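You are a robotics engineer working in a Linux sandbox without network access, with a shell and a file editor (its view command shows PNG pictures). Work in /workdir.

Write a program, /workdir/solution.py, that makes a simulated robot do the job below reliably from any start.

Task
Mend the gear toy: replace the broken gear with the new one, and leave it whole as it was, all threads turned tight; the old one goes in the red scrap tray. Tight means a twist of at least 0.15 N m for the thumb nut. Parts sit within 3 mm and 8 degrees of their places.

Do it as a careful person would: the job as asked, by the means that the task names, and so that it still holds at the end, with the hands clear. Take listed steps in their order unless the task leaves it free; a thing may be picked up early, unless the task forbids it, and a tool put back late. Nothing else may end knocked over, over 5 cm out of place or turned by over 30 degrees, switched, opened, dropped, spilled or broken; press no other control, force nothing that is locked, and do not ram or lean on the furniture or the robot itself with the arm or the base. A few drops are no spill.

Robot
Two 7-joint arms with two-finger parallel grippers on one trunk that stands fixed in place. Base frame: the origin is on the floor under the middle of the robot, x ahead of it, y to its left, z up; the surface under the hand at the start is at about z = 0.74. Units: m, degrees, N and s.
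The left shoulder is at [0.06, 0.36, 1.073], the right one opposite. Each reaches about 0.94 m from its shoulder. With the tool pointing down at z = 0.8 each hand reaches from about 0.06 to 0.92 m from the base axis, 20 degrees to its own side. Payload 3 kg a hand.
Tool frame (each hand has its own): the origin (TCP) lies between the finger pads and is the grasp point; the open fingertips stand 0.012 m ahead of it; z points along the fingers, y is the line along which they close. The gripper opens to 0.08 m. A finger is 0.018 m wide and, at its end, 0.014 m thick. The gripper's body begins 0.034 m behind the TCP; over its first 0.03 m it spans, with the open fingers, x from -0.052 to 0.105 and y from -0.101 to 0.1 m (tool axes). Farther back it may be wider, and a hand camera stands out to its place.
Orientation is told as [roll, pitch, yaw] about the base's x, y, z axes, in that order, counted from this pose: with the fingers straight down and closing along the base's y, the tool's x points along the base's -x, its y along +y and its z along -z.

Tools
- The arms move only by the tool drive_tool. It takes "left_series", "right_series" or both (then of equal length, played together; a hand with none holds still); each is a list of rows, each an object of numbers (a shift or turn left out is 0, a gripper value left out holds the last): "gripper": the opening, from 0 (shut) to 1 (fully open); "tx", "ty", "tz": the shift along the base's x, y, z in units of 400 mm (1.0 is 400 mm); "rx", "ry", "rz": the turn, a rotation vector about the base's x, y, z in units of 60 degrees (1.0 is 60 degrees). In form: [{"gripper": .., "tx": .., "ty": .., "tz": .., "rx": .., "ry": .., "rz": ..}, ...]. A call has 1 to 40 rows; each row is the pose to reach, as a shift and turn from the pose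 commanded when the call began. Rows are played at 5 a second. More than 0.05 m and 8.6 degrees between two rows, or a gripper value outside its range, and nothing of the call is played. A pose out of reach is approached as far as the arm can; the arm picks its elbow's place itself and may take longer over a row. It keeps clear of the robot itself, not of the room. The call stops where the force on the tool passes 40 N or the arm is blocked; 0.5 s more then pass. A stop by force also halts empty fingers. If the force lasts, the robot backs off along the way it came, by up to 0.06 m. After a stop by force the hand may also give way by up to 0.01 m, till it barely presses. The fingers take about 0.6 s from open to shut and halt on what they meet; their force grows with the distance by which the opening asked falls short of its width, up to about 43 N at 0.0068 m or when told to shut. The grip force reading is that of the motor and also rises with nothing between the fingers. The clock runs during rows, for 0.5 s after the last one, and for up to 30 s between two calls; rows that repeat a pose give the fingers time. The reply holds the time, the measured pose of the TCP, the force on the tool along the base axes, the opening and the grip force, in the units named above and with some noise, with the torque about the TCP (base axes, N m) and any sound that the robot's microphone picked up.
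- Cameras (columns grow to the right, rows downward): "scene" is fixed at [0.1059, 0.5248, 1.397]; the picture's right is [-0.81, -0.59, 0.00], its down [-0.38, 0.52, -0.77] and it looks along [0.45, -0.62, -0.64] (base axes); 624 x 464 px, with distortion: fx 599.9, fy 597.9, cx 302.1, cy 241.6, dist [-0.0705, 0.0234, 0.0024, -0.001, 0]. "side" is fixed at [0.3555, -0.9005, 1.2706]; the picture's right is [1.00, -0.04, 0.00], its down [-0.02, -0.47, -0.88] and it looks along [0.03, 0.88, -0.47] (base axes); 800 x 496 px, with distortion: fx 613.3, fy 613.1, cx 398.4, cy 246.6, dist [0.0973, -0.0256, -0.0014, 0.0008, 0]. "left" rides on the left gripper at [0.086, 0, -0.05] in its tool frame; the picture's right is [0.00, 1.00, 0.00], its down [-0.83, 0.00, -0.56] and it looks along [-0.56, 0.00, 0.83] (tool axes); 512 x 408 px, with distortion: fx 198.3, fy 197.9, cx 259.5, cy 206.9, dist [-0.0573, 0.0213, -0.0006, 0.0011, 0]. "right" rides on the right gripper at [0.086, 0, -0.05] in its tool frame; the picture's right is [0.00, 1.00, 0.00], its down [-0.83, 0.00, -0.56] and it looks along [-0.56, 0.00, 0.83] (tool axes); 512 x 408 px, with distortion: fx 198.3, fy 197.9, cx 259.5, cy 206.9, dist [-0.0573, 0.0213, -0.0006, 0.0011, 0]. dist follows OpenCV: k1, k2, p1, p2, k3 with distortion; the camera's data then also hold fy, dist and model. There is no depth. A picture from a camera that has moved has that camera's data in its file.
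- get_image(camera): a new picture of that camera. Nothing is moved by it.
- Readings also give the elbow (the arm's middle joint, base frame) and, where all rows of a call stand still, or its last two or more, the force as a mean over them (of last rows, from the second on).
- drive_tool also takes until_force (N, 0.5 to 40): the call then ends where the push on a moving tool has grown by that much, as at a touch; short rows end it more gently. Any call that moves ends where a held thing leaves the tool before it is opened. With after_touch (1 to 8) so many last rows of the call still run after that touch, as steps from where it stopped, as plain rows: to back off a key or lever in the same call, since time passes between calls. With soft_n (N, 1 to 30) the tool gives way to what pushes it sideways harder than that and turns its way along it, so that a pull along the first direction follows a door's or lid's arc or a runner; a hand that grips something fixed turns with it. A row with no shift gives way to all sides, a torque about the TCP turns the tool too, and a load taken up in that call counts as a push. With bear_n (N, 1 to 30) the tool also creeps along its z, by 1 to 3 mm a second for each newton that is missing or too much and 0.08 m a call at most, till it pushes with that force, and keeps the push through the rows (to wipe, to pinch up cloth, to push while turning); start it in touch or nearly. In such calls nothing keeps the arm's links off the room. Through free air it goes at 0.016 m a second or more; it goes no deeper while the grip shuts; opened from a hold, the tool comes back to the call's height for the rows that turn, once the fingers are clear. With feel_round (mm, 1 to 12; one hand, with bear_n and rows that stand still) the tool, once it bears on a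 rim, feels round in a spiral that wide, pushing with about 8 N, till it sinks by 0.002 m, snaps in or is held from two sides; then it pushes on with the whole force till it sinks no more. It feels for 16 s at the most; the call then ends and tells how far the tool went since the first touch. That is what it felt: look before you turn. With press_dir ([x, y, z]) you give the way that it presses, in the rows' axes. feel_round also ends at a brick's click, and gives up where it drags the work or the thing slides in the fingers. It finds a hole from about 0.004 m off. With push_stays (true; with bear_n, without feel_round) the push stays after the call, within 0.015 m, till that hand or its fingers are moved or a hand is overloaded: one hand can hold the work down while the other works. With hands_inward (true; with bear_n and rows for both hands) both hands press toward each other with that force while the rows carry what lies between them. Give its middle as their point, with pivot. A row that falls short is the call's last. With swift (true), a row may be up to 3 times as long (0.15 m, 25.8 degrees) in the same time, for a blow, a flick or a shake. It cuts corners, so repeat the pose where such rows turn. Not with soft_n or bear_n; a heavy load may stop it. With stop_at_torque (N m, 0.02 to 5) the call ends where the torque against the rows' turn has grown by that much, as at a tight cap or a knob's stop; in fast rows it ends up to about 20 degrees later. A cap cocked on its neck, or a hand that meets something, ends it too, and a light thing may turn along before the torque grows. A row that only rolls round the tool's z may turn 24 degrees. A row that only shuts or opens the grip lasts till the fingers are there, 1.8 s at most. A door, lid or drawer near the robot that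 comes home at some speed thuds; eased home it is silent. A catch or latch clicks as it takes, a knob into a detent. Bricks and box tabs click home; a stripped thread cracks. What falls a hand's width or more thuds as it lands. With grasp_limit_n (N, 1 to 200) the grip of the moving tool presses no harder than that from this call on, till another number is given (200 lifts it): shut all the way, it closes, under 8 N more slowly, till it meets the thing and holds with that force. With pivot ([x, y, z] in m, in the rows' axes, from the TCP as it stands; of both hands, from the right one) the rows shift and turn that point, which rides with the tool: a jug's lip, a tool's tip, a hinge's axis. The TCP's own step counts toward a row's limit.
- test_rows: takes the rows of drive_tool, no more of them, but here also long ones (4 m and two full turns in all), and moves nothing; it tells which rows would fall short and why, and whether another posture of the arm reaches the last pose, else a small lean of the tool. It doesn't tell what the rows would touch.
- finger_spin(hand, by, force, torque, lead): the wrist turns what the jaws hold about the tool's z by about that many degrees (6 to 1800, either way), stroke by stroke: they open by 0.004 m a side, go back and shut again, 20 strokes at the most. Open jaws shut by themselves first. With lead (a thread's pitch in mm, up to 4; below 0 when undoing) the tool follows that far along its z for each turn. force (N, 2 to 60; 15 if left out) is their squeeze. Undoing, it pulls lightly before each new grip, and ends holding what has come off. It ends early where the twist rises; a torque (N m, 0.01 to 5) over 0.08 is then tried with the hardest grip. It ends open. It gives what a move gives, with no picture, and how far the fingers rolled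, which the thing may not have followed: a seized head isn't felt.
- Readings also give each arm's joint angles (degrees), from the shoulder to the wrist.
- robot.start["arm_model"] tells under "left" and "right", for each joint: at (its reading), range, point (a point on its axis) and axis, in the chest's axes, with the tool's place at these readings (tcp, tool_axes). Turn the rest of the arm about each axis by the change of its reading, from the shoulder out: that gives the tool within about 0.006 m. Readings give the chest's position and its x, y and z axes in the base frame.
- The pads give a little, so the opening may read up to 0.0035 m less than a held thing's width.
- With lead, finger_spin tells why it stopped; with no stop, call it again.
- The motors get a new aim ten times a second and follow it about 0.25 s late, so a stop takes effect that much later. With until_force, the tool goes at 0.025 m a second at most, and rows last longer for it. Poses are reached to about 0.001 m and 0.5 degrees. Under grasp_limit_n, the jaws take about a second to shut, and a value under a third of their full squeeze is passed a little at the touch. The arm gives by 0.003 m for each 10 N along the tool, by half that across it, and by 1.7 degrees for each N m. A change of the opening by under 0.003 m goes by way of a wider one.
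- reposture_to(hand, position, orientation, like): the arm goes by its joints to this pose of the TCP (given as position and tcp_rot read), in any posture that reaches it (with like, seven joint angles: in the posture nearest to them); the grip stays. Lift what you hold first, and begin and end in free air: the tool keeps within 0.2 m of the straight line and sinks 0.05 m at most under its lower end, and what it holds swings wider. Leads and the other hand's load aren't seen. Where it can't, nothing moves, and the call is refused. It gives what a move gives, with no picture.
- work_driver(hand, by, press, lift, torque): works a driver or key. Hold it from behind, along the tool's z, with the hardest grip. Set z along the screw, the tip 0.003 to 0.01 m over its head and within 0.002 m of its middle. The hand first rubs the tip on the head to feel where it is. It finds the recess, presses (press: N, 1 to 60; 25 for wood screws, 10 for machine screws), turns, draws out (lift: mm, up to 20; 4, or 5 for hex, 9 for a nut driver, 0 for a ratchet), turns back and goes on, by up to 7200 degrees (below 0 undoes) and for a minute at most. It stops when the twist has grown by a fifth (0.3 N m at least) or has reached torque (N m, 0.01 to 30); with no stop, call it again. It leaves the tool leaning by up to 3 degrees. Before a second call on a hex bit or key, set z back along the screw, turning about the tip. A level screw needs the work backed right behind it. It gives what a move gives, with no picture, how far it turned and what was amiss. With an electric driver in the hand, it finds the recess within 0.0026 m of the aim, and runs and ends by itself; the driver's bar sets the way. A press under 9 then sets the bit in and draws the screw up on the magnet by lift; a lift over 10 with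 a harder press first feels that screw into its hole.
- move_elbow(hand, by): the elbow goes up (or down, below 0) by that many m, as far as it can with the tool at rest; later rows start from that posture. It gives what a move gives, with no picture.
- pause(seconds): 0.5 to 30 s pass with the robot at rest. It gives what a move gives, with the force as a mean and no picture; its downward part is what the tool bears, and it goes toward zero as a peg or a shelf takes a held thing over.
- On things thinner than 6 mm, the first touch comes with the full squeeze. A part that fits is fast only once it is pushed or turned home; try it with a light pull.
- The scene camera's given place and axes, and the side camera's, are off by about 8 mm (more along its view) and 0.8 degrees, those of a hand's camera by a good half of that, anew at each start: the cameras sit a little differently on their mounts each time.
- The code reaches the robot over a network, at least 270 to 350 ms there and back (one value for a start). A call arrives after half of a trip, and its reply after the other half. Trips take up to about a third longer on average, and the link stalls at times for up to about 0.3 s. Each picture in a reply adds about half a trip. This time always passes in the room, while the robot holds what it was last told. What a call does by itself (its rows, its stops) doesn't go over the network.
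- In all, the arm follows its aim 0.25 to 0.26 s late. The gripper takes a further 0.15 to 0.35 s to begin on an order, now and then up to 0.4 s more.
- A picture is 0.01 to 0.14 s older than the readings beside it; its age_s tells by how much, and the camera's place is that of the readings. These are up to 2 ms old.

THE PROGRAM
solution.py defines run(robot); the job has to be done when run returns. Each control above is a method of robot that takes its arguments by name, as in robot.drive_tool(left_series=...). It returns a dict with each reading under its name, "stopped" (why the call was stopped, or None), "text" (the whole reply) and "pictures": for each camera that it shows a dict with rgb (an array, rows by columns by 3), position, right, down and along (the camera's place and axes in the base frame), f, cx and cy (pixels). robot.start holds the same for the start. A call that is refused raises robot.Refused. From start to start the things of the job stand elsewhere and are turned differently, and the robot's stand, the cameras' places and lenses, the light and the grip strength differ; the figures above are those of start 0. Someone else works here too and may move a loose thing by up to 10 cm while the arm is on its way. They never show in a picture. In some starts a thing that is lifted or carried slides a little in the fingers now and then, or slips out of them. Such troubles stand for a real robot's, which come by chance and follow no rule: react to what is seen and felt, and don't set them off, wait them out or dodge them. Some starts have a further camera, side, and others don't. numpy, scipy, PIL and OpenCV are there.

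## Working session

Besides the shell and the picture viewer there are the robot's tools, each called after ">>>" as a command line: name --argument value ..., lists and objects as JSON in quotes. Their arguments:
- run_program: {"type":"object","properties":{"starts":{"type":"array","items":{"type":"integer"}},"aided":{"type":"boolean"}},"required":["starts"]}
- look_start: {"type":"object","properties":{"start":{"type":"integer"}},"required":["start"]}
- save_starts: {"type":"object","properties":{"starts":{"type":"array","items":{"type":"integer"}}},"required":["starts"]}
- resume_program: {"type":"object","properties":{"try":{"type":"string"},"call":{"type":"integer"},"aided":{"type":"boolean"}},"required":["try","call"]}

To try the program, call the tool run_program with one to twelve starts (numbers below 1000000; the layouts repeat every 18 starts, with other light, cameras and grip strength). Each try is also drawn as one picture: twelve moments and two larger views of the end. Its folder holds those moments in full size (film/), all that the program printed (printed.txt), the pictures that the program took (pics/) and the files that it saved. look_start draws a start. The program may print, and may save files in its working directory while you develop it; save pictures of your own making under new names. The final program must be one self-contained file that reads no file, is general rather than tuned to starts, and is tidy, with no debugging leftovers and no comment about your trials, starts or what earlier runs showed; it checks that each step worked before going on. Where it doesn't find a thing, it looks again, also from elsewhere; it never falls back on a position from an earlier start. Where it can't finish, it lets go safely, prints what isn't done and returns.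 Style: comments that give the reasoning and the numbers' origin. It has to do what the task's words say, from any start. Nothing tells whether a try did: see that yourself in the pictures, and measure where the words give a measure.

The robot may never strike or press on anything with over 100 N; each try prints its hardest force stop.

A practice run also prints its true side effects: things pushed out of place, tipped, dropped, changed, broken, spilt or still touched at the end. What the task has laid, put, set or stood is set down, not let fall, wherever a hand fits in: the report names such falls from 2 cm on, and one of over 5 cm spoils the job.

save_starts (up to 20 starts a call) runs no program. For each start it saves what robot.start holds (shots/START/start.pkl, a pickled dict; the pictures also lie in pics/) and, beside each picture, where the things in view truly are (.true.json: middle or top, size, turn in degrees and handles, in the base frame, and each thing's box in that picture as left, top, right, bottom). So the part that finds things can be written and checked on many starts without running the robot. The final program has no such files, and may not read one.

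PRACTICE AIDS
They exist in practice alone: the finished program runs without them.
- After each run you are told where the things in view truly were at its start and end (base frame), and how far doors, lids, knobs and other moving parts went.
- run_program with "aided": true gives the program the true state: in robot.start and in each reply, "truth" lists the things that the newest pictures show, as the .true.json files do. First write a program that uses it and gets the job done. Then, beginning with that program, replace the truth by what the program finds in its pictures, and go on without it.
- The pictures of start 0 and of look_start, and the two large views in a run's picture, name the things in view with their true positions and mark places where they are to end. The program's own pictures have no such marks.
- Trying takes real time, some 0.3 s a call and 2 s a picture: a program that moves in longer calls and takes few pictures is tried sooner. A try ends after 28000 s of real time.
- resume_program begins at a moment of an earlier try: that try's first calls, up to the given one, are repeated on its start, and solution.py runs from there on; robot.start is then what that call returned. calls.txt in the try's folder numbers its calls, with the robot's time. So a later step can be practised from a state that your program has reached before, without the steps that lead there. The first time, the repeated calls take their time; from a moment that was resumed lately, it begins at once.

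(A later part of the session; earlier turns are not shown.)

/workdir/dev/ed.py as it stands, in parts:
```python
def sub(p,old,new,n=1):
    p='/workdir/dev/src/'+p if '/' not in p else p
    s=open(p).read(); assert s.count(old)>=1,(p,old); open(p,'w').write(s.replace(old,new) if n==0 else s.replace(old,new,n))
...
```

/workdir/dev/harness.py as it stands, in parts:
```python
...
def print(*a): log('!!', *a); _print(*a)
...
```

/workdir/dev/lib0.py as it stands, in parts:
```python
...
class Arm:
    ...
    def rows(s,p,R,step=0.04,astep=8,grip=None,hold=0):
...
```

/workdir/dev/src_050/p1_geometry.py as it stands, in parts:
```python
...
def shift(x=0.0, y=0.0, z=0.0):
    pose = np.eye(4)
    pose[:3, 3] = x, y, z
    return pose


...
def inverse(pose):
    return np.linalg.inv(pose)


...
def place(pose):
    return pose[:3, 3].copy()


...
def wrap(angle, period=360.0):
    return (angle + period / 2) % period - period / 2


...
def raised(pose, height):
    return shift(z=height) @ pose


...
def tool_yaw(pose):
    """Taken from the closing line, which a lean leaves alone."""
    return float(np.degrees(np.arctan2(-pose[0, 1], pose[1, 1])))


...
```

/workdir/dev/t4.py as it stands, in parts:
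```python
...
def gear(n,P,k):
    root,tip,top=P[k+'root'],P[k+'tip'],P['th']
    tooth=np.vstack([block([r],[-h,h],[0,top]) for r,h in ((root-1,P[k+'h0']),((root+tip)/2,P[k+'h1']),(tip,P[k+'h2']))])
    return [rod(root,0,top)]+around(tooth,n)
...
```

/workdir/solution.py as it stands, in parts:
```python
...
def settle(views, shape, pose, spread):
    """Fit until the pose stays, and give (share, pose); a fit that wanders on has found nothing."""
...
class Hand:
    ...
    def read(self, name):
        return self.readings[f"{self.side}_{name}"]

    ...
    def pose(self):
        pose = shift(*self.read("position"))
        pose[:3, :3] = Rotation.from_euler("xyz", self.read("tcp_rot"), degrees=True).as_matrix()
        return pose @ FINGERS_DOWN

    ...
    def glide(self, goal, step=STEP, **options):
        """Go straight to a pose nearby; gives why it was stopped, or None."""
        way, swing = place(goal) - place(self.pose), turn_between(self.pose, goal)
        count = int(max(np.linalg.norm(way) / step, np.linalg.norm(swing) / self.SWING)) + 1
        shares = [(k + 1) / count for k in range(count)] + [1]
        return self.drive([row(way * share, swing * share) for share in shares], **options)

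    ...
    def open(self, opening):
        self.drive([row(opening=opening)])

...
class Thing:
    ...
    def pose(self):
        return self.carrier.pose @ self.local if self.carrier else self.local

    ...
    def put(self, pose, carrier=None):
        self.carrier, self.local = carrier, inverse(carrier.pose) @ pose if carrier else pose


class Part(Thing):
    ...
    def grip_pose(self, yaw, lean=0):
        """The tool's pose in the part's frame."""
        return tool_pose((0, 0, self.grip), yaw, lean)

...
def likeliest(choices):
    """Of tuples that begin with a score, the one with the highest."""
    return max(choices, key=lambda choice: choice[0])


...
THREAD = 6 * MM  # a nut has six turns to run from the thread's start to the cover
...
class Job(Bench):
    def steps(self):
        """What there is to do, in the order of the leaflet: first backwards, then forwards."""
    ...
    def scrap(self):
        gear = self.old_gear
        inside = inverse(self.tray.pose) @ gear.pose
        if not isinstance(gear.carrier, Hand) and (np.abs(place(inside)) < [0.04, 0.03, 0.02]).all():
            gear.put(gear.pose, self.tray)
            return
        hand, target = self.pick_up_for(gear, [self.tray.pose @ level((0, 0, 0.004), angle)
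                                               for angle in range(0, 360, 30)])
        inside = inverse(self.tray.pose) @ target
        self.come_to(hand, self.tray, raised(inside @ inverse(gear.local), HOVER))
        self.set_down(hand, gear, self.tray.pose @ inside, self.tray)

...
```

```bash
cd /workdir; cat dev/build.py; head -30 solution.py; awk 'length>100{print FNR": "$0}' solution.py
```

```text
"""build.py final | build.py dev [STOP] [RESUME state file]"""
import glob,sys
src=''.join(open(f).read() for f in sorted(glob.glob('/workdir/dev/src/p*.py')))
if sys.argv[1]=='dev':
    src+=open('/workdir/dev/harness.py').read()
    src+='STOP = %d\nRESUME = %r\n'%(int(sys.argv[2]) if len(sys.argv)>2 else 99, sys.argv[3] if len(sys.argv)>3 else None)
    if len(sys.argv)>4: src+=open(sys.argv[4]).read()
open('/workdir/solution.py','w').write(src); compile(src,'s','exec'); print(src.count('\n'),'lines')
import functools
import itertools

import cv2
import numpy as np
from scipy.spatial import ConvexHull, cKDTree
from scipy.spatial.transform import Rotation

# ---------------------------------------------------------------------------
# Poses. A pose is a 4 x 4 matrix; lengths are in m and angles in degrees.
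# ---------------------------------------------------------------------------

MM = 0.001
FINGERS_DOWN = np.diag([-1.0, 1.0, -1.0, 1.0])  # the tool at roll, pitch and yaw 0


def shift(x=0.0, y=0.0, z=0.0):
    pose = np.eye(4)
    pose[:3, 3] = x, y, z
    return pose


def turn(x=0.0, y=0.0, z=0.0):
    """The pose turned by this rotation vector."""
    pose = np.eye(4)
    pose[:3, :3] = Rotation.from_rotvec([x, y, z], degrees=True).as_matrix()
    return pose


def inverse(pose):
394:             at = [ranks[tuple(np.round(2 * (rows[:, 3:5] + step * rows[:, 5:])).astype(int).T[::-1])]
1331:         """Bring a hand to a pose in a thing's frame, and see from there that the thing has stayed."""
1405:         regrip = part.grip_pose(min(part.grip_turns, key=lambda yaw: abs(wrap(yaw - tool_yaw(grip)))))
1646:             puller.glide(shift(*self.toy.pose[:3, 0] * np.sign(part.seat[0, 3]) * 0.03) @ puller.pose)
1672:         share, pose = likeliest(settle([view], nut.shape, raised(seat, height), (0.7, 0.7, 3, 0, 0, 0))
1772:         if not isinstance(gear.carrier, Hand) and (np.abs(place(inside)) < [0.04, 0.03, 0.02]).all():
1918:             print(f"Giving up: {trouble}. Not done: {'; '.join(step[0] for step in steps[index:])}.")
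```

```bash
cd /workdir; python3 - <<'E'
exec(open('/workdir/dev/ed.py').read())
sub(V,'''            at = [ranks[tuple(np.round(2 * (rows[:, 3:5] + step * rows[:, 5:])).astype(int).T[::-1])]
                  for step in (-1.0, 1.0, 2.5)]
''','''            probes = [np.round(2 * (rows[:, 3:5] + step * rows[:, 5:])) for step in (-1, 1, 2.5)]
            at = [ranks[tuple(probe.astype(int).T[::-1])] for probe in probes]
''')
sub(B,'''"""Bring a hand to a pose in a thing's frame, and see from there that the thing has stayed."""''','''"""Bring a hand to a pose in a thing's frame, and see that the thing has stayed."""''')
sub(B,'''        regrip = part.grip_pose(min(part.grip_turns, key=lambda yaw: abs(wrap(yaw - tool_yaw(grip)))))
''','''        regrip = part.grip_pose(min(part.grip_turns,
                                    key=lambda yaw: abs(wrap(yaw - tool_yaw(grip)))))
''')
sub(J,'''            puller.glide(shift(*self.toy.pose[:3, 0] * np.sign(part.seat[0, 3]) * 0.03) @ puller.pose)
''','''            outwards = self.toy.pose[:3, 0] * np.sign(part.seat[0, 3])
            puller.glide(shift(*0.03 * outwards) @ puller.pose)
''')
sub(J,'''        share, pose = likeliest(settle([view], nut.shape, raised(seat, height), (0.7, 0.7, 3, 0, 0, 0))
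                                for height in (0, THREAD / 2, THREAD))
''','''        share, pose = likeliest(
            settle([view], nut.shape, raised(seat, height), (0.7, 0.7, 3, 0, 0, 0))
            for height in (0, THREAD / 2, THREAD))
''')
sub(J,'''        inside = inverse(self.tray.pose) @ gear.pose
        if not isinstance(gear.carrier, Hand) and (np.abs(place(inside)) < [0.04, 0.03, 0.02]).all():
            gear.put(gear.pose, self.tray)
            return
''','''        off_middle = np.abs(place(inverse(self.tray.pose) @ gear.pose))
        if not isinstance(gear.carrier, Hand) and (off_middle < [0.04, 0.03, 0.02]).all():
            gear.put(gear.pose, self.tray)
            return
''')
sub(J,'''            print(f"Giving up: {trouble}. Not done: {'; '.join(step[0] for step in steps[index:])}.")
''','''            undone = "; ".join(name for name, *_ in steps[index:])
            print(f"Giving up: {trouble}. Not done: {undone}.")
''')
s=open('dev/src/p1_geometry.py').read()
open('dev/src/p1_geometry.py','w').write('''"""Mend the gear toy: take it apart, swap the broken gear for the new one, and put it together.

All seeing is done with the two hand cameras, which are first set right on the toy itself. Each
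thing has a model of its shape, and its pose comes from fitting that model's outline to pictures.
A hand looks at a thing just before it goes there, so things may be moved meanwhile, and it looks
at what it carries, which may slide or fall. Each step is checked by eye, force or sound, and is
tried again from wherever its part has got to.
"""

'''+s)
E
python3 dev/build.py final; awk 'length>100{print FNR": "$0}' solution.py
```

```text
1937 lines
```

>>> run_program --starts '[300,301,302,303,304,305,306,307,308,309,310,311]'

```text
start 300: the program ran to its end; ended at 980 s after 428 calls; force stops 0; side effects: none; picture: runs/051_start300/film.png
truly, at the start (base frame, m): gear toy base middle [0.496, -0.084, 0.777], turned -102.0 degrees; crank gear middle [0.505, -0.043, 0.788], turned -87.0 degrees; flower gear middle [0.487, -0.125, 0.788], turned -87.0 degrees; new gear middle [0.468, -0.313, 0.759], turned -169.0 degrees; gear cover middle [0.496, -0.084, 0.795], turned -102.0 degrees; thumb nut middle [0.514, -0.002, 0.801], turned -102.0 degrees; thumb nut middle [0.478, -0.166, 0.801], turned -102.0 degrees; crank middle [0.506, -0.054, 0.819], turned -87.0 degrees; flower wheel middle [0.487, -0.127, 0.816], turned -87.0 degrees; broken gear middle [0.499, -0.085, 0.778], turned -102.0 degrees; scrap top [0.47, 0.127, 0.753], turned 178.0 degrees; red scrap tray middle [0.47, 0.127, 0.761], turned 178.0 degrees; gear toy leaflet middle [0.808, 0.048, 0.873], turned -85.0 degrees; repair board middle [0.459, -0.047, 0.744], turned -90.0 degrees; tennis ball middle [0.769, 0.388, 0.777], turned 66.0 degrees; white odds dish middle [0.769, 0.388, 0.751], turned -113.0 degrees
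truly, at the end (base frame, m): gear toy base middle [0.498, -0.087, 0.777], turned -104.0 degrees; crank gear middle [0.508, -0.046, 0.788], turned -89.0 degrees; flower gear middle [0.489, -0.128, 0.788], turned -88.0 degrees; new gear middle [0.498, -0.087, 0.778], turned -105.0 degrees; gear cover middle [0.498, -0.086, 0.795], turned -104.0 degrees; thumb nut middle [0.518, -0.005, 0.801], turned 34.0 degrees; thumb nut middle [0.478, -0.168, 0.801], turned -47.0 degrees; crank middle [0.509, -0.057, 0.819], turned -86.0 degrees; flower wheel middle [0.489, -0.13, 0.816], turned -86.0 degrees; broken gear middle [0.475, 0.126, 0.763], turned -92.0 degrees; scrap top [0.47, 0.127, 0.753], turned 178.0 degrees; repair board middle [0.459, -0.047, 0.744], turned -90.0 degrees; red scrap tray middle [0.47, 0.127, 0.761], turned 178.0 degrees; tennis ball middle [0.769, 0.388, 0.777], turned 66.0 degrees; gear toy leaflet middle [0.808, 0.048, 0.873], turned -85.0 degrees; white odds dish middle [0.769, 0.388, 0.751], turned -113.0 degrees
The toy is mended, and the broken gear is in the scrap tray.

start 301: the program ran to its end; ended at 1340 s after 591 calls; force stops 0; side effects: none; picture: runs/051_start301/film.png
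truly, at the start (base frame, m): gear toy base middle [0.436, -0.205, 0.777], turned -81.0 degrees; crank gear middle [0.429, -0.163, 0.788], turned -66.0 degrees; flower gear middle [0.443, -0.246, 0.788], turned -66.0 degrees; new gear middle [0.594, -0.359, 0.759], turned 2.0 degrees; gear cover middle [0.436, -0.205, 0.795], turned -81.0 degrees; thumb nut middle [0.422, -0.122, 0.801], turned -81.0 degrees; thumb nut middle [0.449, -0.288, 0.801], turned -81.0 degrees; crank middle [0.434, -0.173, 0.819], turned -66.0 degrees; flower wheel middle [0.443, -0.248, 0.816], turned -66.0 degrees; broken gear middle [0.439, -0.204, 0.778], turned -81.0 degrees; scrap top [0.476, 0.023, 0.753], turned 94.0 degrees; red scrap tray middle [0.476, 0.023, 0.761], turned 94.0 degrees; repair board middle [0.465, -0.138, 0.744], turned -90.0 degrees
truly, at the end (base frame, m): gear toy base middle [0.481, -0.206, 0.777], turned -60.0 degrees; crank gear middle [0.46, -0.169, 0.788], turned -48.0 degrees; flower gear middle [0.502, -0.242, 0.788], turned -47.0 degrees; new gear middle [0.481, -0.206, 0.778], turned 8.0 degrees; gear cover middle [0.481, -0.205, 0.795], turned -60.0 degrees; thumb nut middle [0.439, -0.133, 0.801], turned -135.0 degrees; thumb nut middle [0.523, -0.278, 0.801], turned 127.0 degrees; crank middle [0.467, -0.177, 0.819], turned -45.0 degrees; flower wheel middle [0.503, -0.243, 0.816], turned -46.0 degrees; broken gear middle [0.48, 0.027, 0.763], turned -58.0 degrees; scrap top [0.476, 0.023, 0.753], turned 94.0 degrees; repair board middle [0.465, -0.138, 0.744], turned -90.0 degrees; red scrap tray middle [0.476, 0.023, 0.761], turned 94.0 degrees; tennis ball middle [0.622, 0.409, 0.777], turned 91.0 degrees; white odds dish middle [0.622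, 0.409, 0.751], turned -88.0 degrees; gear toy leaflet middle [0.816, -0.05, 0.873], turned -100.0 degrees
Trying again: the flower wheel isn't where it was.
Trying again: something slipped out of the left hand.
Trying again: something slipped out of the right hand.
Trying again: something slipped out of the right hand.
Trying again: the thumb nut isn't where it was.
Trying again: the crank isn't where it was.
Trying again: the crank isn't where it was.
The left arm stays as it is: it found no way there; nothing moved
The toy is mended, and the broken gear is in the scrap tray.

start 302: the program ran to its end; ended at 1030 s after 462 calls; force stops 0; side effects: none; picture: runs/051_start302/film.png
truly, at the start (base frame, m): gear toy base middle [0.387, -0.182, 0.777], turned -81.0 degrees; crank gear middle [0.381, -0.14, 0.788], turned -66.0 degrees; flower gear middle [0.394, -0.223, 0.788], turned -66.0 degrees; new gear middle [0.558, -0.459, 0.759], turned 11.0 degrees; gear cover middle [0.387, -0.182, 0.795], turned -81.0 degrees; thumb nut middle [0.374, -0.098, 0.801], turned -81.0 degrees; thumb nut middle [0.4, -0.265, 0.801], turned -81.0 degrees; crank middle [0.385, -0.15, 0.819], turned -66.0 degrees; flower wheel middle [0.394, -0.225, 0.816], turned -66.0 degrees; broken gear middle [0.39, -0.181, 0.778], turned -81.0 degrees; scrap top [0.507, 0.068, 0.753], turned -92.0 degrees; gear toy leaflet middle [0.778, -0.13, 0.873], turned -100.0 degrees; red scrap tray middle [0.507, 0.068, 0.761], turned -92.0 degrees; repair board middle [0.419, -0.2, 0.744], turned -92.0 degrees; tennis ball middle [0.552, 0.325, 0.777], turned 84.0 degrees; white odds dish middle [0.552, 0.325, 0.751], turned -95.0 degrees
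truly, at the end (base frame, m): gear toy base middle [0.388, -0.181, 0.777], turned -81.0 degrees; crank gear middle [0.382, -0.14, 0.788], turned -67.0 degrees; flower gear middle [0.395, -0.222, 0.788], turned -68.0 degrees; new gear middle [0.389, -0.181, 0.778], turned -58.0 degrees; gear cover middle [0.389, -0.181, 0.795], turned -82.0 degrees; thumb nut middle [0.376, -0.098, 0.801], turned 141.0 degrees; thumb nut middle [0.401, -0.264, 0.801], turned -125.0 degrees; crank middle [0.386, -0.15, 0.819], turned -66.0 degrees; flower wheel middle [0.396, -0.224, 0.816], turned -67.0 degrees; broken gear middle [0.509, 0.071, 0.763], turned -62.0 degrees; scrap top [0.507, 0.068, 0.753], turned -92.0 degrees; tennis ball middle [0.552, 0.325, 0.777], turned 84.0 degrees; repair board middle [0.419, -0.2, 0.744], turned -92.0 degrees; white odds dish middle [0.552, 0.325, 0.751], turned -95.0 degrees; red scrap tray middle [0.507, 0.068, 0.761], turned -92.0 degrees; folded red t-shirt middle [0.578, 0.594, 0.77], turned -89.0 degrees
Trying again: something slipped out of the right hand.
Trying again: something slipped out of the right hand.
The toy is mended, and the broken gear is in the scrap tray.

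start 303: the program ran to its end; ended at 984 s after 438 calls; force stops 0; side effects: none; picture: runs/051_start303/film.png
truly, at the start (base frame, m): gear toy base middle [0.38, -0.089, 0.777], turned -90.0 degrees; crank gear middle [0.38, -0.047, 0.788], turned -75.0 degrees; flower gear middle [0.381, -0.131, 0.788], turned -75.0 degrees; new gear middle [0.494, -0.236, 0.759], turned 116.0 degrees; gear cover middle [0.38, -0.089, 0.795], turned -90.0 degrees; thumb nut middle [0.38, -0.005, 0.801], turned -90.0 degrees; thumb nut middle [0.381, -0.173, 0.801], turned -90.0 degrees; crank middle [0.383, -0.058, 0.819], turned -75.0 degrees; flower wheel middle [0.381, -0.133, 0.816], turned -75.0 degrees; broken gear middle [0.383, -0.089, 0.778], turned -90.0 degrees; scrap top [0.474, 0.161, 0.753], turned -90.0 degrees; gear toy leaflet middle [0.743, 0.01, 0.873], turned -87.0 degrees; red scrap tray middle [0.474, 0.161, 0.761], turned -90.0 degrees; tennis ball middle [0.634, 0.42, 0.777], turned 101.0 degrees; repair board middle [0.396, -0.11, 0.744], turned -90.0 degrees; white odds dish middle [0.634, 0.42, 0.751], turned -78.0 degrees
truly, at the end (base frame, m): gear toy base middle [0.378, -0.088, 0.777], turned -89.0 degrees; crank gear middle [0.377, -0.047, 0.788], turned -75.0 degrees; flower gear middle [0.379, -0.13, 0.788], turned -74.0 degrees; new gear middle [0.378, -0.088, 0.778], turned 68.0 degrees; gear cover middle [0.378, -0.089, 0.795], turned -90.0 degrees; thumb nut middle [0.377, -0.004, 0.801], turned 47.0 degrees; thumb nut middle [0.379, -0.172, 0.801], turned -112.0 degrees; crank middle [0.38, -0.057, 0.819], turned -74.0 degrees; flower wheel middle [0.379, -0.132, 0.816], turned -74.0 degrees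; broken gear middle [0.478, 0.161, 0.763], turned -90.0 degrees; scrap top [0.475, 0.161, 0.753], turned -90.0 degrees; repair board middle [0.396, -0.11, 0.744], turned -90.0 degrees; red scrap tray middle [0.475, 0.161, 0.761], turned -90.0 degrees; gear toy leaflet middle [0.743, 0.01, 0.873], turned -87.0 degrees
Trying again: the cover didn't go on.
The toy is mended, and the broken gear is in the scrap tray.

start 304: the program ran to its end; ended at 1000 s after 432 calls; force stops 0; side effects: none; picture: runs/051_start304/film.png
truly, at the start (base frame, m): gear toy base middle [0.478, 0.022, 0.777], turned -77.0 degrees; crank gear middle [0.469, 0.063, 0.788], turned -62.0 degrees; flower gear middle [0.487, -0.019, 0.788], turned -62.0 degrees; new gear middle [0.488, -0.191, 0.759], turned 45.0 degrees; gear cover middle [0.478, 0.022, 0.795], turned -77.0 degrees; thumb nut middle [0.46, 0.104, 0.801], turned -77.0 degrees; thumb nut middle [0.496, -0.06, 0.801], turned -77.0 degrees; crank middle [0.474, 0.053, 0.819], turned -62.0 degrees; flower wheel middle [0.488, -0.021, 0.816], turned -62.0 degrees; broken gear middle [0.481, 0.023, 0.778], turned -77.0 degrees; scrap top [0.503, 0.238, 0.753], turned -90.0 degrees; repair board middle [0.422, -0.031, 0.744], turned -90.0 degrees; gear toy leaflet middle [0.72, 0.002, 0.873], turned -90.0 degrees; red scrap tray middle [0.503, 0.238, 0.761], turned -90.0 degrees; tennis ball middle [0.651, 0.465, 0.777], turned 97.0 degrees; white odds dish middle [0.651, 0.465, 0.751], turned -82.0 degrees
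truly, at the end (base frame, m): gear toy base middle [0.479, 0.022, 0.777], turned -76.0 degrees; crank gear middle [0.469, 0.063, 0.788], turned -62.0 degrees; flower gear middle [0.489, -0.019, 0.788], turned -62.0 degrees; new gear middle [0.479, 0.022, 0.778], turned -32.0 degrees; gear cover middle [0.479, 0.023, 0.795], turned -76.0 degrees; thumb nut middle [0.459, 0.104, 0.801], turned -98.0 degrees; thumb nut middle [0.499, -0.059, 0.801], turned -102.0 degrees; crank middle [0.474, 0.054, 0.819], turned -60.0 degrees; flower wheel middle [0.49, -0.021, 0.816], turned -60.0 degrees; broken gear middle [0.506, 0.237, 0.763], turned -92.0 degrees; scrap top [0.503, 0.238, 0.753], turned -90.0 degrees; repair board middle [0.423, -0.032, 0.744], turned -90.0 degrees; gear toy leaflet middle [0.72, 0.002, 0.873], turned -90.0 degrees; red scrap tray middle [0.503, 0.238, 0.761], turned -90.0 degrees
Trying again: the cover has been moved.
The toy is mended, and the broken gear is in the scrap tray.

start 305: the program ran to its end; ended at 988 s after 439 calls; force stops 0; side effects: none; picture: runs/051_start305/film.png
truly, at the start (base frame, m): gear toy base middle [0.434, -0.109, 0.777], turned -47.0 degrees; crank gear middle [0.406, -0.078, 0.788], turned -32.0 degrees; flower gear middle [0.463, -0.14, 0.788], turned -32.0 degrees; new gear middle [0.479, -0.272, 0.759], turned 138.0 degrees; gear cover middle [0.434, -0.109, 0.795], turned -47.0 degrees; thumb nut middle [0.377, -0.047, 0.801], turned -47.0 degrees; thumb nut middle [0.491, -0.171, 0.801], turned -47.0 degrees; crank middle [0.415, -0.084, 0.819], turned -32.0 degrees; flower wheel middle [0.465, -0.141, 0.816], turned -32.0 degrees; broken gear middle [0.437,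 -0.107, 0.778], turned -47.0 degrees; scrap top [0.544, 0.205, 0.753], turned -89.0 degrees; gear toy leaflet middle [0.782, 0.046, 0.873], turned -92.0 degrees; red scrap tray middle [0.544, 0.205, 0.761], turned -89.0 degrees; repair board middle [0.467, -0.066, 0.744], turned -89.0 degrees; tennis ball middle [0.744, 0.377, 0.777], turned 93.0 degrees; white odds dish middle [0.744, 0.377, 0.751], turned -86.0 degrees
truly, at the end (base frame, m): gear toy base middle [0.434, -0.108, 0.777], turned -47.0 degrees; crank gear middle [0.405, -0.077, 0.788], turned -35.0 degrees; flower gear middle [0.462, -0.138, 0.788], turned -36.0 degrees; new gear middle [0.434, -0.107, 0.778], turned 159.0 degrees; gear cover middle [0.434, -0.108, 0.795], turned -47.0 degrees; thumb nut middle [0.376, -0.046, 0.801], turned 86.0 degrees; thumb nut middle [0.491, -0.169, 0.801], turned 42.0 degrees; crank middle [0.413, -0.084, 0.819], turned -40.0 degrees; flower wheel middle [0.464, -0.139, 0.816], turned -39.0 degrees; broken gear middle [0.546, 0.209, 0.763], turned -24.0 degrees; scrap top [0.545, 0.205, 0.753], turned -89.0 degrees; repair board middle [0.467, -0.066, 0.744], turned -89.0 degrees; red scrap tray middle [0.545, 0.205, 0.761], turned -89.0 degrees; tennis ball middle [0.744, 0.377, 0.777], turned 93.0 degrees; white odds dish middle [0.744, 0.377, 0.751], turned -86.0 degrees; gear toy leaflet middle [0.782, 0.046, 0.873], turned -92.0 degrees
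The toy is mended, and the broken gear is in the scrap tray.

start 306: the program ran to its end; ended at 1019 s after 434 calls; force stops 0; side effects: none; picture: runs/051_start306/film.png
truly, at the start (base frame, m): gear toy base middle [0.394, -0.068, 0.777], turned -114.0 degrees; crank gear middle [0.411, -0.029, 0.788], turned -99.0 degrees; flower gear middle [0.376, -0.106, 0.788], turned -99.0 degrees; new gear middle [0.584, -0.402, 0.758], turned -8.0 degrees; gear cover middle [0.394, -0.068, 0.795], turned -114.0 degrees; thumb nut middle [0.428, 0.009, 0.801], turned -114.0 degrees; thumb nut middle [0.359, -0.144, 0.801], turned -114.0 degrees; crank middle [0.409, -0.04, 0.819], turned -99.0 degrees; flower wheel middle [0.376, -0.108, 0.816], turned -99.0 degrees; broken gear middle [0.396, -0.069, 0.778], turned -114.0 degrees; scrap top [0.489, 0.126, 0.753], turned -89.0 degrees; gear toy leaflet middle [0.744, 0.001, 0.873], turned -79.0 degrees; repair board middle [0.415, -0.146, 0.744], turned -89.0 degrees; red scrap tray middle [0.489, 0.126, 0.761], turned -89.0 degrees; tennis ball middle [0.577, 0.412, 0.777], turned 65.0 degrees; sample pot plant middle [0.874, -0.44, 0.851], turned -90.0 degrees
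truly, at the end (base frame, m): gear toy base middle [0.396, -0.067, 0.777], turned -114.0 degrees; crank gear middle [0.413, -0.029, 0.788], turned -99.0 degrees; flower gear middle [0.379, -0.106, 0.788], turned -99.0 degrees; new gear middle [0.396, -0.066, 0.778], turned 65.0 degrees; gear cover middle [0.396, -0.067, 0.795], turned -114.0 degrees; thumb nut middle [0.43, 0.01, 0.801], turned 14.0 degrees; thumb nut middle [0.362, -0.144, 0.801], turned -55.0 degrees; crank middle [0.411, -0.04, 0.819], turned -97.0 degrees; flower wheel middle [0.378, -0.108, 0.816], turned -97.0 degrees; broken gear middle [0.492, 0.126, 0.763], turned -119.0 degrees; scrap top [0.49, 0.126, 0.753], turned -89.0 degrees; repair board middle [0.415, -0.145, 0.744], turned -89.0 degrees; red scrap tray middle [0.49, 0.126, 0.761], turned -89.0 degrees; gear toy leaflet middle [0.744, 0.001, 0.873], turned -79.0 degrees
The toy is mended, and the broken gear is in the scrap tray.

start 307: the program ran to its end; ended at 948 s after 419 calls; force stops 0; side effects: none; picture: runs/051_start307/film.png
truly, at the start (base frame, m): gear toy base middle [0.578, -0.124, 0.777], turned -123.0 degrees; crank gear middle [0.601, -0.089, 0.788], turned -108.0 degrees; flower gear middle [0.556, -0.159, 0.788], turned -108.0 degrees; new gear middle [0.673, -0.373, 0.759], turned -139.0 degrees; gear cover middle [0.578, -0.124, 0.795], turned -123.0 degrees; thumb nut middle [0.624, -0.053, 0.801], turned -123.0 degrees; thumb nut middle [0.533, -0.194, 0.801], turned -123.0 degrees; crank middle [0.598, -0.099, 0.819], turned -108.0 degrees; flower wheel middle [0.555, -0.161, 0.816], turned -108.0 degrees; broken gear middle [0.581, -0.125, 0.778], turned -123.0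 degrees; scrap top [0.695, 0.162, 0.753], turned -89.0 degrees; repair board middle [0.618, -0.109, 0.744], turned -89.0 degrees
truly, at the end (base frame, m): gear toy base middle [0.579, -0.123, 0.777], turned -123.0 degrees; crank gear middle [0.602, -0.087, 0.788], turned -108.0 degrees; flower gear middle [0.556, -0.159, 0.788], turned -112.0 degrees; new gear middle [0.579, -0.123, 0.778], turned -167.0 degrees; gear cover middle [0.579, -0.124, 0.795], turned -123.0 degrees; thumb nut middle [0.625, -0.052, 0.801], turned -138.0 degrees; thumb nut middle [0.533, -0.194, 0.801], turned -166.0 degrees; crank middle [0.598, -0.098, 0.819], turned -106.0 degrees; flower wheel middle [0.555, -0.161, 0.816], turned -107.0 degrees; broken gear middle [0.699, 0.161, 0.763], turned -89.0 degrees; scrap top [0.696, 0.162, 0.753], turned -89.0 degrees; repair board middle [0.618, -0.109, 0.744], turned -89.0 degrees; tennis ball middle [0.676, 0.406, 0.777], turned 58.0 degrees; white odds dish middle [0.676, 0.406, 0.751], turned -121.0 degrees; red scrap tray middle [0.696, 0.162, 0.761], turned -89.0 degrees; gear toy leaflet middle [0.928, -0.128, 0.873], turned -86.0 degrees
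The toy is mended, and the broken gear is in the scrap tray.

start 308: the program ran to its end; ended at 986 s after 437 calls; force stops 0; side effects: none; picture: runs/051_start308/film.png
truly, at the start (base frame, m): gear toy base middle [0.404, -0.146, 0.777], turned -88.0 degrees; crank gear middle [0.403, -0.104, 0.788], turned -73.0 degrees; flower gear middle [0.406, -0.188, 0.788], turned -73.0 degrees; new gear middle [0.522, -0.392, 0.759], turned -175.0 degrees; gear cover middle [0.404, -0.146, 0.795], turned -88.0 degrees; thumb nut middle [0.401, -0.062, 0.801], turned -88.0 degrees; thumb nut middle [0.407, -0.23, 0.801], turned -88.0 degrees; crank middle [0.406, -0.114, 0.819], turned -73.0 degrees; flower wheel middle [0.407, -0.19, 0.816], turned -73.0 degrees; broken gear middle [0.407, -0.146, 0.778], turned -88.0 degrees; scrap top [0.489, 0.107, 0.753], turned -90.0 degrees; gear toy leaflet middle [0.735, -0.187, 0.873], turned -101.0 degrees; red scrap tray middle [0.489, 0.107, 0.761], turned -90.0 degrees; tennis ball middle [0.703, 0.315, 0.777], turned 96.0 degrees; white odds dish middle [0.703, 0.315, 0.751], turned -83.0 degrees; repair board middle [0.408, -0.162, 0.744], turned -90.0 degrees
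truly, at the end (base frame, m): gear toy base middle [0.404, -0.145, 0.777], turned -88.0 degrees; crank gear middle [0.402, -0.103, 0.788], turned -74.0 degrees; flower gear middle [0.406, -0.187, 0.788], turned -73.0 degrees; new gear middle [0.404, -0.145, 0.778], turned -88.0 degrees; gear cover middle [0.404, -0.146, 0.795], turned -88.0 degrees; thumb nut middle [0.401, -0.061, 0.801], turned -110.0 degrees; thumb nut middle [0.407, -0.229, 0.801], turned 99.0 degrees; crank middle [0.406, -0.114, 0.819], turned -72.0 degrees; flower wheel middle [0.406, -0.189, 0.816], turned -71.0 degrees; broken gear middle [0.493, 0.108, 0.763], turned -90.0 degrees; scrap top [0.49, 0.107, 0.753], turned -90.0 degrees; repair board middle [0.408, -0.162, 0.744], turned -90.0 degrees; red scrap tray middle [0.49, 0.107, 0.761], turned -90.0 degrees; tennis ball middle [0.703, 0.315, 0.777], turned 96.0 degrees; white odds dish middle [0.703, 0.315, 0.751], turned -83.0 degrees; gear toy leaflet middle [0.735, -0.187, 0.873], turned -101.0 degrees
The toy is mended, and the broken gear is in the scrap tray.

start 309: the program ran to its end; ended at 625 s after 267 calls; force stops 6, the hardest at 40 N; side effects: sp cover is still touched; sp nut1 is still touched; picture: runs/051_start309/film.png
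truly, at the start (base frame, m): gear toy base middle [0.437, -0.175, 0.777], turned -100.0 degrees; crank gear middle [0.445, -0.134, 0.788], turned -85.0 degrees; flower gear middle [0.43, -0.216, 0.788], turned -85.0 degrees; new gear middle [0.468, -0.34, 0.759], turned 55.0 degrees; gear cover middle [0.437, -0.175, 0.795], turned -100.0 degrees; thumb nut middle [0.452, -0.092, 0.801], turned -100.0 degrees; thumb nut middle [0.423, -0.258, 0.801], turned -100.0 degrees; crank middle [0.445, -0.144, 0.819], turned -85.0 degrees; flower wheel middle [0.43, -0.218, 0.816], turned -85.0 degrees; broken gear middle [0.44, -0.176, 0.778], turned -100.0 degrees; scrap top [0.531, 0.035, 0.753], turned 87.0 degrees; red scrap tray middle [0.531, 0.035, 0.761], turned 87.0 degrees; repair board middle [0.469, -0.129, 0.744], turned -89.0 degrees; gear toy leaflet middle [0.835, -0.005, 0.873], turned -79.0 degrees
truly, at the end (base frame, m): gear toy base middle [0.529, -0.154, 0.777], turned -48.0 degrees; crank gear middle [0.501, -0.123, 0.788], turned -39.0 degrees; flower gear middle [0.557, -0.186, 0.788], turned -40.0 degrees; new gear middle [0.468, -0.34, 0.759], turned 55.0 degrees; gear cover middle [0.53, -0.153, 0.799], turned -48.0 degrees; thumb nut middle [0.576, -0.149, 0.798], turned -81.0 degrees; thumb nut middle [0.54, -0.293, 0.756], turned -12.0 degrees; crank middle [0.362, 0.014, 0.771], turned -84.0 degrees; flower wheel middle [0.451, -0.438, 0.768], turned -85.0 degrees; broken gear middle [0.531, -0.152, 0.778], turned -46.0 degrees; scrap top [0.532, 0.035, 0.753], turned 87.0 degrees; repair board middle [0.469, -0.129, 0.744], turned -89.0 degrees; red scrap tray middle [0.532, 0.035, 0.761], turned 87.0 degrees; gear toy leaflet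 middle [0.835, -0.005, 0.873], turned -79.0 degrees; tennis ball middle [0.726, 0.383, 0.777], turned 90.0 degrees; white odds dish middle [0.726, 0.383, 0.751], turned -89.0 degrees
Trying again: something slipped out of the right hand.
Trying again: the thumb nut found no footing.
Trying again: the thumb nut found no footing.
Trying again: the right hand was stopped in row 9 (right hand): the force on the tool passed its limit at 40 N (the readings are from after the stop); the commanded pose is now the measured one.
Trying again: the right hand was stopped in row 9 (right hand): the force on the tool passed its limit at 40 N (the readings are from after the stop); the commanded pose is now the measured one.
Trying again: the right hand was stopped in row 9 (right hand): the force on the tool passed its limit at 40 N (the readings are from after the stop); the commanded pose is now the measured one.
Trying again: the right hand was stopped in row 9 (right hand): the force on the tool passed its limit at 40 N (the readings are from after the stop); the commanded pose is now the measured one.
Giving up: the right hand was stopped in row 9 (right hand): the force on the tool passed its limit at 40 N (the readings are from after the stop); the commanded pose is now the measured one. Not done: unscrew a thumb nut; lift off the cover; put the broken gear in the tray; fit the new gear; put the cover back; screw a thumb nut tight; screw a thumb nut tight; push the crank home; push the flower wheel home; look the toy over.
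The hands may not be clear: the right hand was stopped in row 9 (right hand): the force on the tool passed its limit at 40 N (the readings are from after the stop); the commanded pose is now the measured one.

start 310: the program ran to its end; ended at 973 s after 429 calls; force stops 0; side effects: none; picture: runs/051_start310/film.png
truly, at the start (base frame, m): gear toy base middle [0.454, -0.054, 0.777], turned -65.0 degrees; crank gear middle [0.436, -0.016, 0.788], turned -50.0 degrees; flower gear middle [0.472, -0.092, 0.788], turned -50.0 degrees; new gear middle [0.397, -0.242, 0.759], turned 35.0 degrees; gear cover middle [0.454, -0.054, 0.795], turned -65.0 degrees; thumb nut middle [0.419, 0.022, 0.801], turned -65.0 degrees; thumb nut middle [0.49, -0.13, 0.801], turned -65.0 degrees; crank middle [0.443, -0.024, 0.819], turned -50.0 degrees; flower wheel middle [0.473, -0.094, 0.816], turned -50.0 degrees; broken gear middle [0.457, -0.053, 0.778], turned -65.0 degrees; scrap top [0.49, 0.168, 0.753], turned -90.0 degrees; red scrap tray middle [0.49, 0.168, 0.761], turned -90.0 degrees; tennis ball middle [0.637, 0.424, 0.777], turned 97.0 degrees; white odds dish middle [0.637, 0.424, 0.751], turned -82.0 degrees; gear toy leaflet middle [0.785, 0.014, 0.873], turned -83.0 degrees; repair board middle [0.412, -0.102, 0.744], turned -90.0 degrees
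truly, at the end (base frame, m): gear toy base middle [0.453, -0.056, 0.777], turned -64.0 degrees; crank gear middle [0.434, -0.018, 0.788], turned -50.0 degrees; flower gear middle [0.472, -0.093, 0.788], turned -49.0 degrees; new gear middle [0.453, -0.056, 0.778], turned 26.0 degrees; gear cover middle [0.454, -0.056, 0.795], turned -64.0 degrees; thumb nut middle [0.416, 0.02, 0.801], turned 99.0 degrees; thumb nut middle [0.49, -0.131, 0.801], turned -91.0 degrees; crank middle [0.442, -0.026, 0.819], turned -48.0 degrees; flower wheel middle [0.473, -0.095, 0.816], turned -49.0 degrees; broken gear middle [0.494, 0.168, 0.763], turned -60.0 degrees; scrap top [0.49, 0.168, 0.753], turned -90.0 degrees; repair board middle [0.412, -0.102, 0.744], turned -90.0 degrees; tennis ball middle [0.637, 0.424, 0.777], turned 97.0 degrees; white odds dish middle [0.637, 0.424, 0.751], turned -82.0 degrees; red scrap tray middle [0.49, 0.168, 0.761], turned -90.0 degrees; gear toy leaflet middle [0.785, 0.014, 0.873], turned -83.0 degrees
Trying again: the flower wheel has been moved.
The toy is mended, and the broken gear is in the scrap tray.

start 311: the program ran to its end; ended at 977 s after 443 calls; force stops 0; side effects: none; picture: runs/051_start311/film.png
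truly, at the start (base frame, m): gear toy base middle [0.467, -0.05, 0.777], turned -99.0 degrees; crank gear middle [0.473, -0.008, 0.788], turned -84.0 degrees; flower gear middle [0.461, -0.091, 0.788], turned -84.0 degrees; new gear middle [0.561, -0.237, 0.759], turned -10.0 degrees; gear cover middle [0.467, -0.05, 0.795], turned -99.0 degrees; thumb nut middle [0.48, 0.033, 0.801], turned -99.0 degrees; thumb nut middle [0.454, -0.133, 0.801], turned -99.0 degrees; crank middle [0.474, -0.019, 0.819], turned -84.0 degrees; flower wheel middle [0.461, -0.093, 0.816], turned -84.0 degrees; broken gear middle [0.47, -0.05, 0.778], turned -99.0 degrees; scrap top [0.394, 0.148, 0.753], turned -34.0 degrees; gear toy leaflet middle [0.778, 0.086, 0.873], turned -100.0 degrees; red scrap tray middle [0.394, 0.148, 0.761], turned -34.0 degrees; repair board middle [0.417, -0.016, 0.744], turned -89.0 degrees; tennis ball middle [0.609, 0.492, 0.777], turned 102.0 degrees
truly, at the end (base frame, m): gear toy base middle [0.465, -0.05, 0.777], turned -98.0 degrees; crank gear middle [0.471, -0.009, 0.788], turned -84.0 degrees; flower gear middle [0.459, -0.093, 0.788], turned -83.0 degrees; new gear middle [0.465, -0.051, 0.778], turned -98.0 degrees; gear cover middle [0.465, -0.051, 0.795], turned -98.0 degrees; thumb nut middle [0.476, 0.033, 0.801], turned 33.0 degrees; thumb nut middle [0.454, -0.134, 0.801], turned -91.0 degrees; crank middle [0.472, -0.019, 0.819], turned -83.0 degrees; flower wheel middle [0.459, -0.095, 0.816], turned -83.0 degrees; broken gear middle [0.397, 0.148, 0.763], turned -95.0 degrees; scrap top [0.394, 0.148, 0.753], turned -34.0 degrees; repair board middle [0.418, -0.016, 0.744], turned -89.0 degrees; tennis ball middle [0.609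, 0.492, 0.777], turned 102.0 degrees; white odds dish middle [0.609, 0.492, 0.751], turned -77.0 degrees; red scrap tray middle [0.394, 0.148, 0.761], turned -34.0 degrees; gear toy leaflet middle [0.778, 0.086, 0.873], turned -100.0 degrees
The toy is mended, and the broken gear is in the scrap tray.
```

View /workdir/runs/051_start309/film.png

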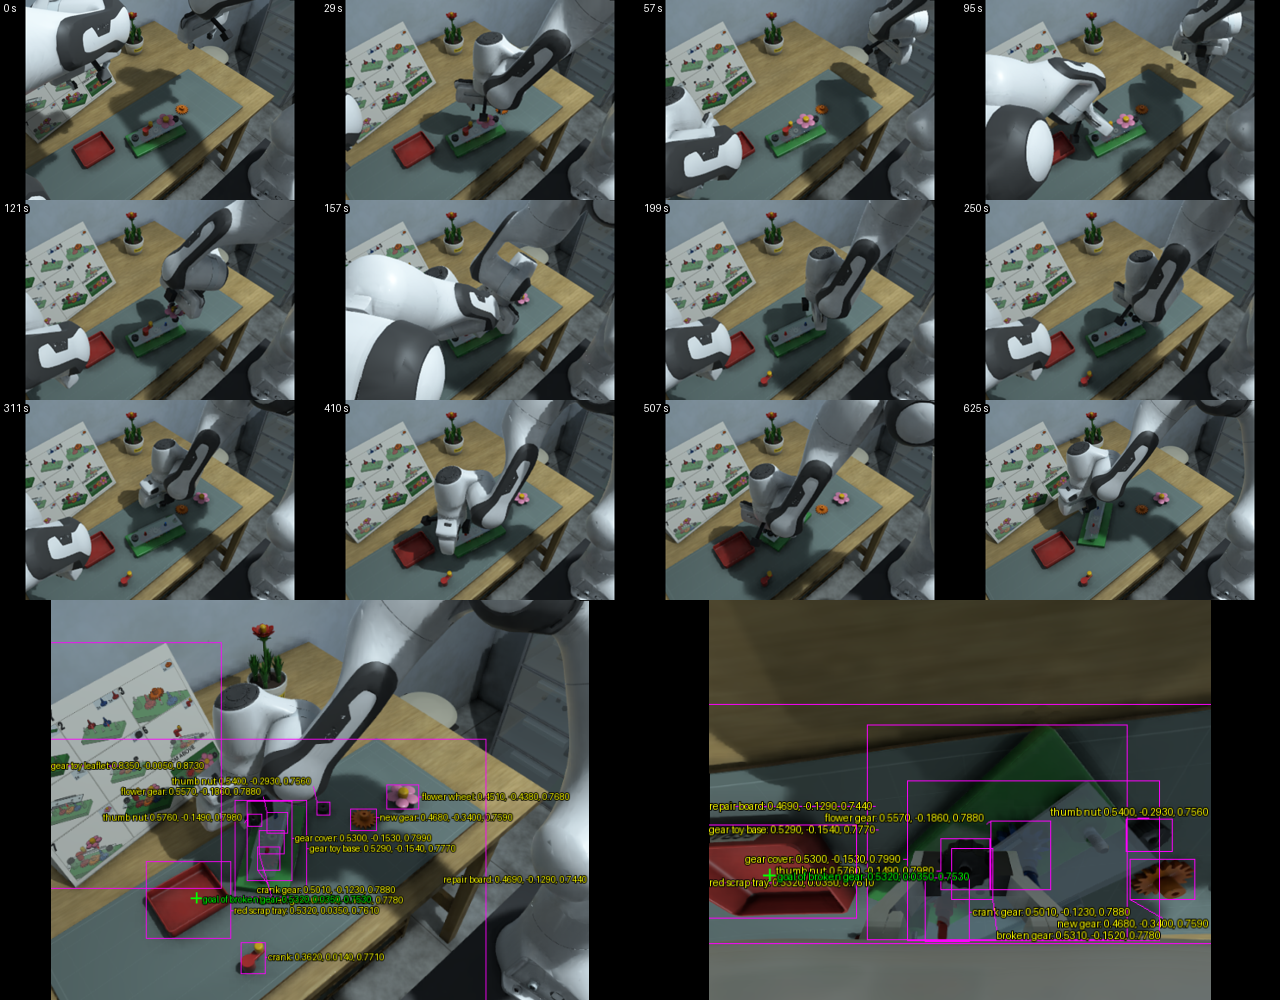

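```bash
cd /workdir; cp solution.py dev/final_051.py; python3 dev/build.py dev; ls runs/051_start309/pics | grep png | tr '\n' ' '
```

```text
2061 lines
000_left.png 000_right.png 000_scene.png 000_side.png 002_left.png 005_right.png 009_right.png 012_right.png 016_right.png 021_left.png 023_left.png 027_left.png 031_right.png 034_right.png 036_right.png 040_left.png 053_right.png 067_right.png 073_right.png 076_right.png 087_left.png 100_left.png 106_left.png 109_right.png 164_right.png 170_right.png 173_right.png 234_right.png 236_right.png 283_right.png 290_right.png 
```

```bash
cd /workdir; python3 - <<'E'
import cv2,numpy as np
ims=[cv2.imread(f'runs/051_start309/pics/{n}_right.png') for n in (236,283,290)]
ims=[np.clip(i*1.5,0,255).astype(np.uint8) for i in ims]
cv2.imwrite('dev/a.png',np.hstack(ims))
E
sed -n 205,267p runs/051_start309/calls.txt | awk '{printf "%s:%s:%s ", $1,$2,substr($4,1,3)}'
```

```text
205:481.3:dri 206:486.1:dri 207:487.4:dri 208:488.8:dri 209:493.1:dri 210:497.6:dri 211:499.1:dri 212:500.4:dri 213:504.5:dri 214:505.8:dri 215:507.1:dri 216:511.9:dri 217:513.2:dri 218:514.6:dri 219:519.5:dri 220:520.8:dri 221:522.2:dri 222:526.7:dri 223:528.0:dri 224:529.3:dri 225:533.4:dri 226:537.9:dri 227:539.4:dri 228:540.6:dri 229:544.9:dri 230:546.2:dri 231:547.5:dri 232:552.0:dri 233:553.3:dri 234:554.6:dri 235:558.6:dri 236:563.1:dri 237:565.6:dri 238:570.1:dri 239:570.4:get 240:572.2:dri 241:573.5:dri 242:574.9:dri 243:576.6:dri 244:578.5:dri 245:581.4:dri 246:581.7:get 247:583.4:dri 248:584.8:dri 249:586.2:dri 250:588.0:dri 251:589.9:dri 252:592.8:dri 253:594.5:dri 254:596.4:dri 255:599.5:dri 256:601.2:dri 257:603.2:dri 258:606.0:dri 259:607.7:dri 260:609.6:dri 261:612.3:dri 262:614.0:dri 263:616.0:dri 264:618.8:dri 265:620.6:dri 266:622.5:dri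 267:625.2:dri 
```

View /workdir/dev/a.png

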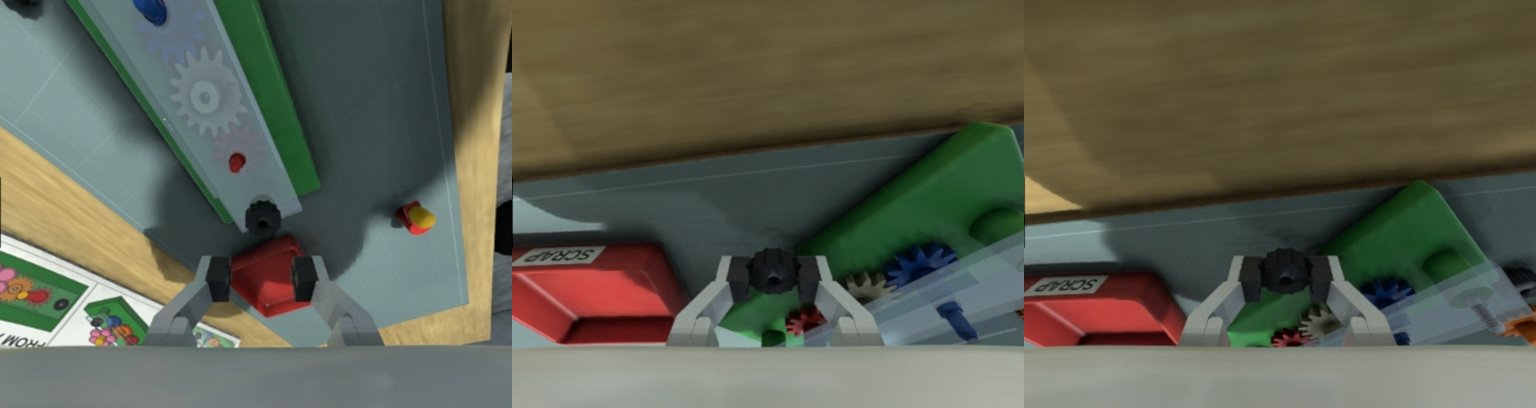

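>>> run_program --starts '[309,301]' --aided true

```text
start 309: the program ran to its end; ended at 1001 s after 443 calls; force stops 0; side effects: none; picture: runs/052_start309/film.png
truly, at the start (base frame, m): gear toy base middle [0.437, -0.175, 0.777], turned -100.0 degrees; crank gear middle [0.445, -0.134, 0.788], turned -85.0 degrees; flower gear middle [0.43, -0.216, 0.788], turned -85.0 degrees; new gear middle [0.468, -0.34, 0.759], turned 55.0 degrees; gear cover middle [0.437, -0.175, 0.795], turned -100.0 degrees; thumb nut middle [0.452, -0.092, 0.801], turned -100.0 degrees; thumb nut middle [0.423, -0.258, 0.801], turned -100.0 degrees; crank middle [0.445, -0.144, 0.819], turned -85.0 degrees; flower wheel middle [0.43, -0.218, 0.816], turned -85.0 degrees; broken gear middle [0.44, -0.176, 0.778], turned -100.0 degrees; scrap top [0.531, 0.035, 0.753], turned 87.0 degrees; red scrap tray middle [0.531, 0.035, 0.761], turned 87.0 degrees; repair board middle [0.469, -0.129, 0.744], turned -89.0 degrees; gear toy leaflet middle [0.835, -0.005, 0.873], turned -79.0 degrees
truly, at the end (base frame, m): gear toy base middle [0.433, -0.173, 0.777], turned -102.0 degrees; crank gear middle [0.441, -0.132, 0.788], turned -89.0 degrees; flower gear middle [0.424, -0.214, 0.788], turned -87.0 degrees; new gear middle [0.433, -0.172, 0.778], turned 32.0 degrees; gear cover middle [0.432, -0.172, 0.795], turned -102.0 degrees; thumb nut middle [0.451, -0.091, 0.801], turned -1.0 degrees; thumb nut middle [0.415, -0.255, 0.801], turned -120.0 degrees; crank middle [0.442, -0.142, 0.819], turned -87.0 degrees; flower wheel middle [0.424, -0.216, 0.816], turned -87.0 degrees; broken gear middle [0.534, 0.035, 0.763], turned -92.0 degrees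; scrap top [0.532, 0.035, 0.753], turned 87.0 degrees; repair board middle [0.469, -0.129, 0.744], turned -89.0 degrees; red scrap tray middle [0.532, 0.035, 0.761], turned 87.0 degrees; tennis ball middle [0.726, 0.383, 0.777], turned 90.0 degrees; white odds dish middle [0.726, 0.383, 0.751], turned -89.0 degrees
Trying again: the flower wheel isn't where it was.
DONE 1000.9 real 1717 cpu 39 mem 245

start 301: the program ran to its end; ended at 1040 s after 470 calls; force stops 0; side effects: none; picture: runs/052_start301/film.png
truly, at the start (base frame, m): gear toy base middle [0.436, -0.205, 0.777], turned -81.0 degrees; crank gear middle [0.429, -0.163, 0.788], turned -66.0 degrees; flower gear middle [0.443, -0.246, 0.788], turned -66.0 degrees; new gear middle [0.594, -0.359, 0.759], turned 2.0 degrees; gear cover middle [0.436, -0.205, 0.795], turned -81.0 degrees; thumb nut middle [0.422, -0.122, 0.801], turned -81.0 degrees; thumb nut middle [0.449, -0.288, 0.801], turned -81.0 degrees; crank middle [0.434, -0.173, 0.819], turned -66.0 degrees; flower wheel middle [0.443, -0.248, 0.816], turned -66.0 degrees; broken gear middle [0.439, -0.204, 0.778], turned -81.0 degrees; scrap top [0.476, 0.023, 0.753], turned 94.0 degrees; red scrap tray middle [0.476, 0.023, 0.761], turned 94.0 degrees; repair board middle [0.465, -0.138, 0.744], turned -90.0 degrees
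truly, at the end (base frame, m): gear toy base middle [0.437, -0.204, 0.777], turned -81.0 degrees; crank gear middle [0.43, -0.162, 0.788], turned -64.0 degrees; flower gear middle [0.444, -0.246, 0.788], turned -66.0 degrees; new gear middle [0.437, -0.204, 0.778], turned 53.0 degrees; gear cover middle [0.438, -0.204, 0.795], turned -81.0 degrees; thumb nut middle [0.424, -0.121, 0.801], turned -77.0 degrees; thumb nut middle [0.45, -0.287, 0.801], turned -62.0 degrees; crank middle [0.435, -0.172, 0.819], turned -65.0 degrees; flower wheel middle [0.445, -0.248, 0.816], turned -65.0 degrees; broken gear middle [0.479, 0.026, 0.763], turned -86.0 degrees; scrap top [0.476, 0.023, 0.753], turned 94.0 degrees; repair board middle [0.465, -0.138, 0.744], turned -90.0 degrees; red scrap tray middle [0.476, 0.023, 0.761], turned 94.0 degrees; folded red t-shirt middle [0.628, 0.694, 0.77], turned -89.0 degrees; folded red t-shirt middle [0.631, 0.698, 0.75], turned -91.0 degrees; tennis ball middle [0.622, 0.409, 0.777], turned 91.0 degrees
Trying again: the flower wheel isn't where it was.
Trying again: something slipped out of the right hand.
DONE 1040.2 real 1762 cpu 49 mem 245
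```

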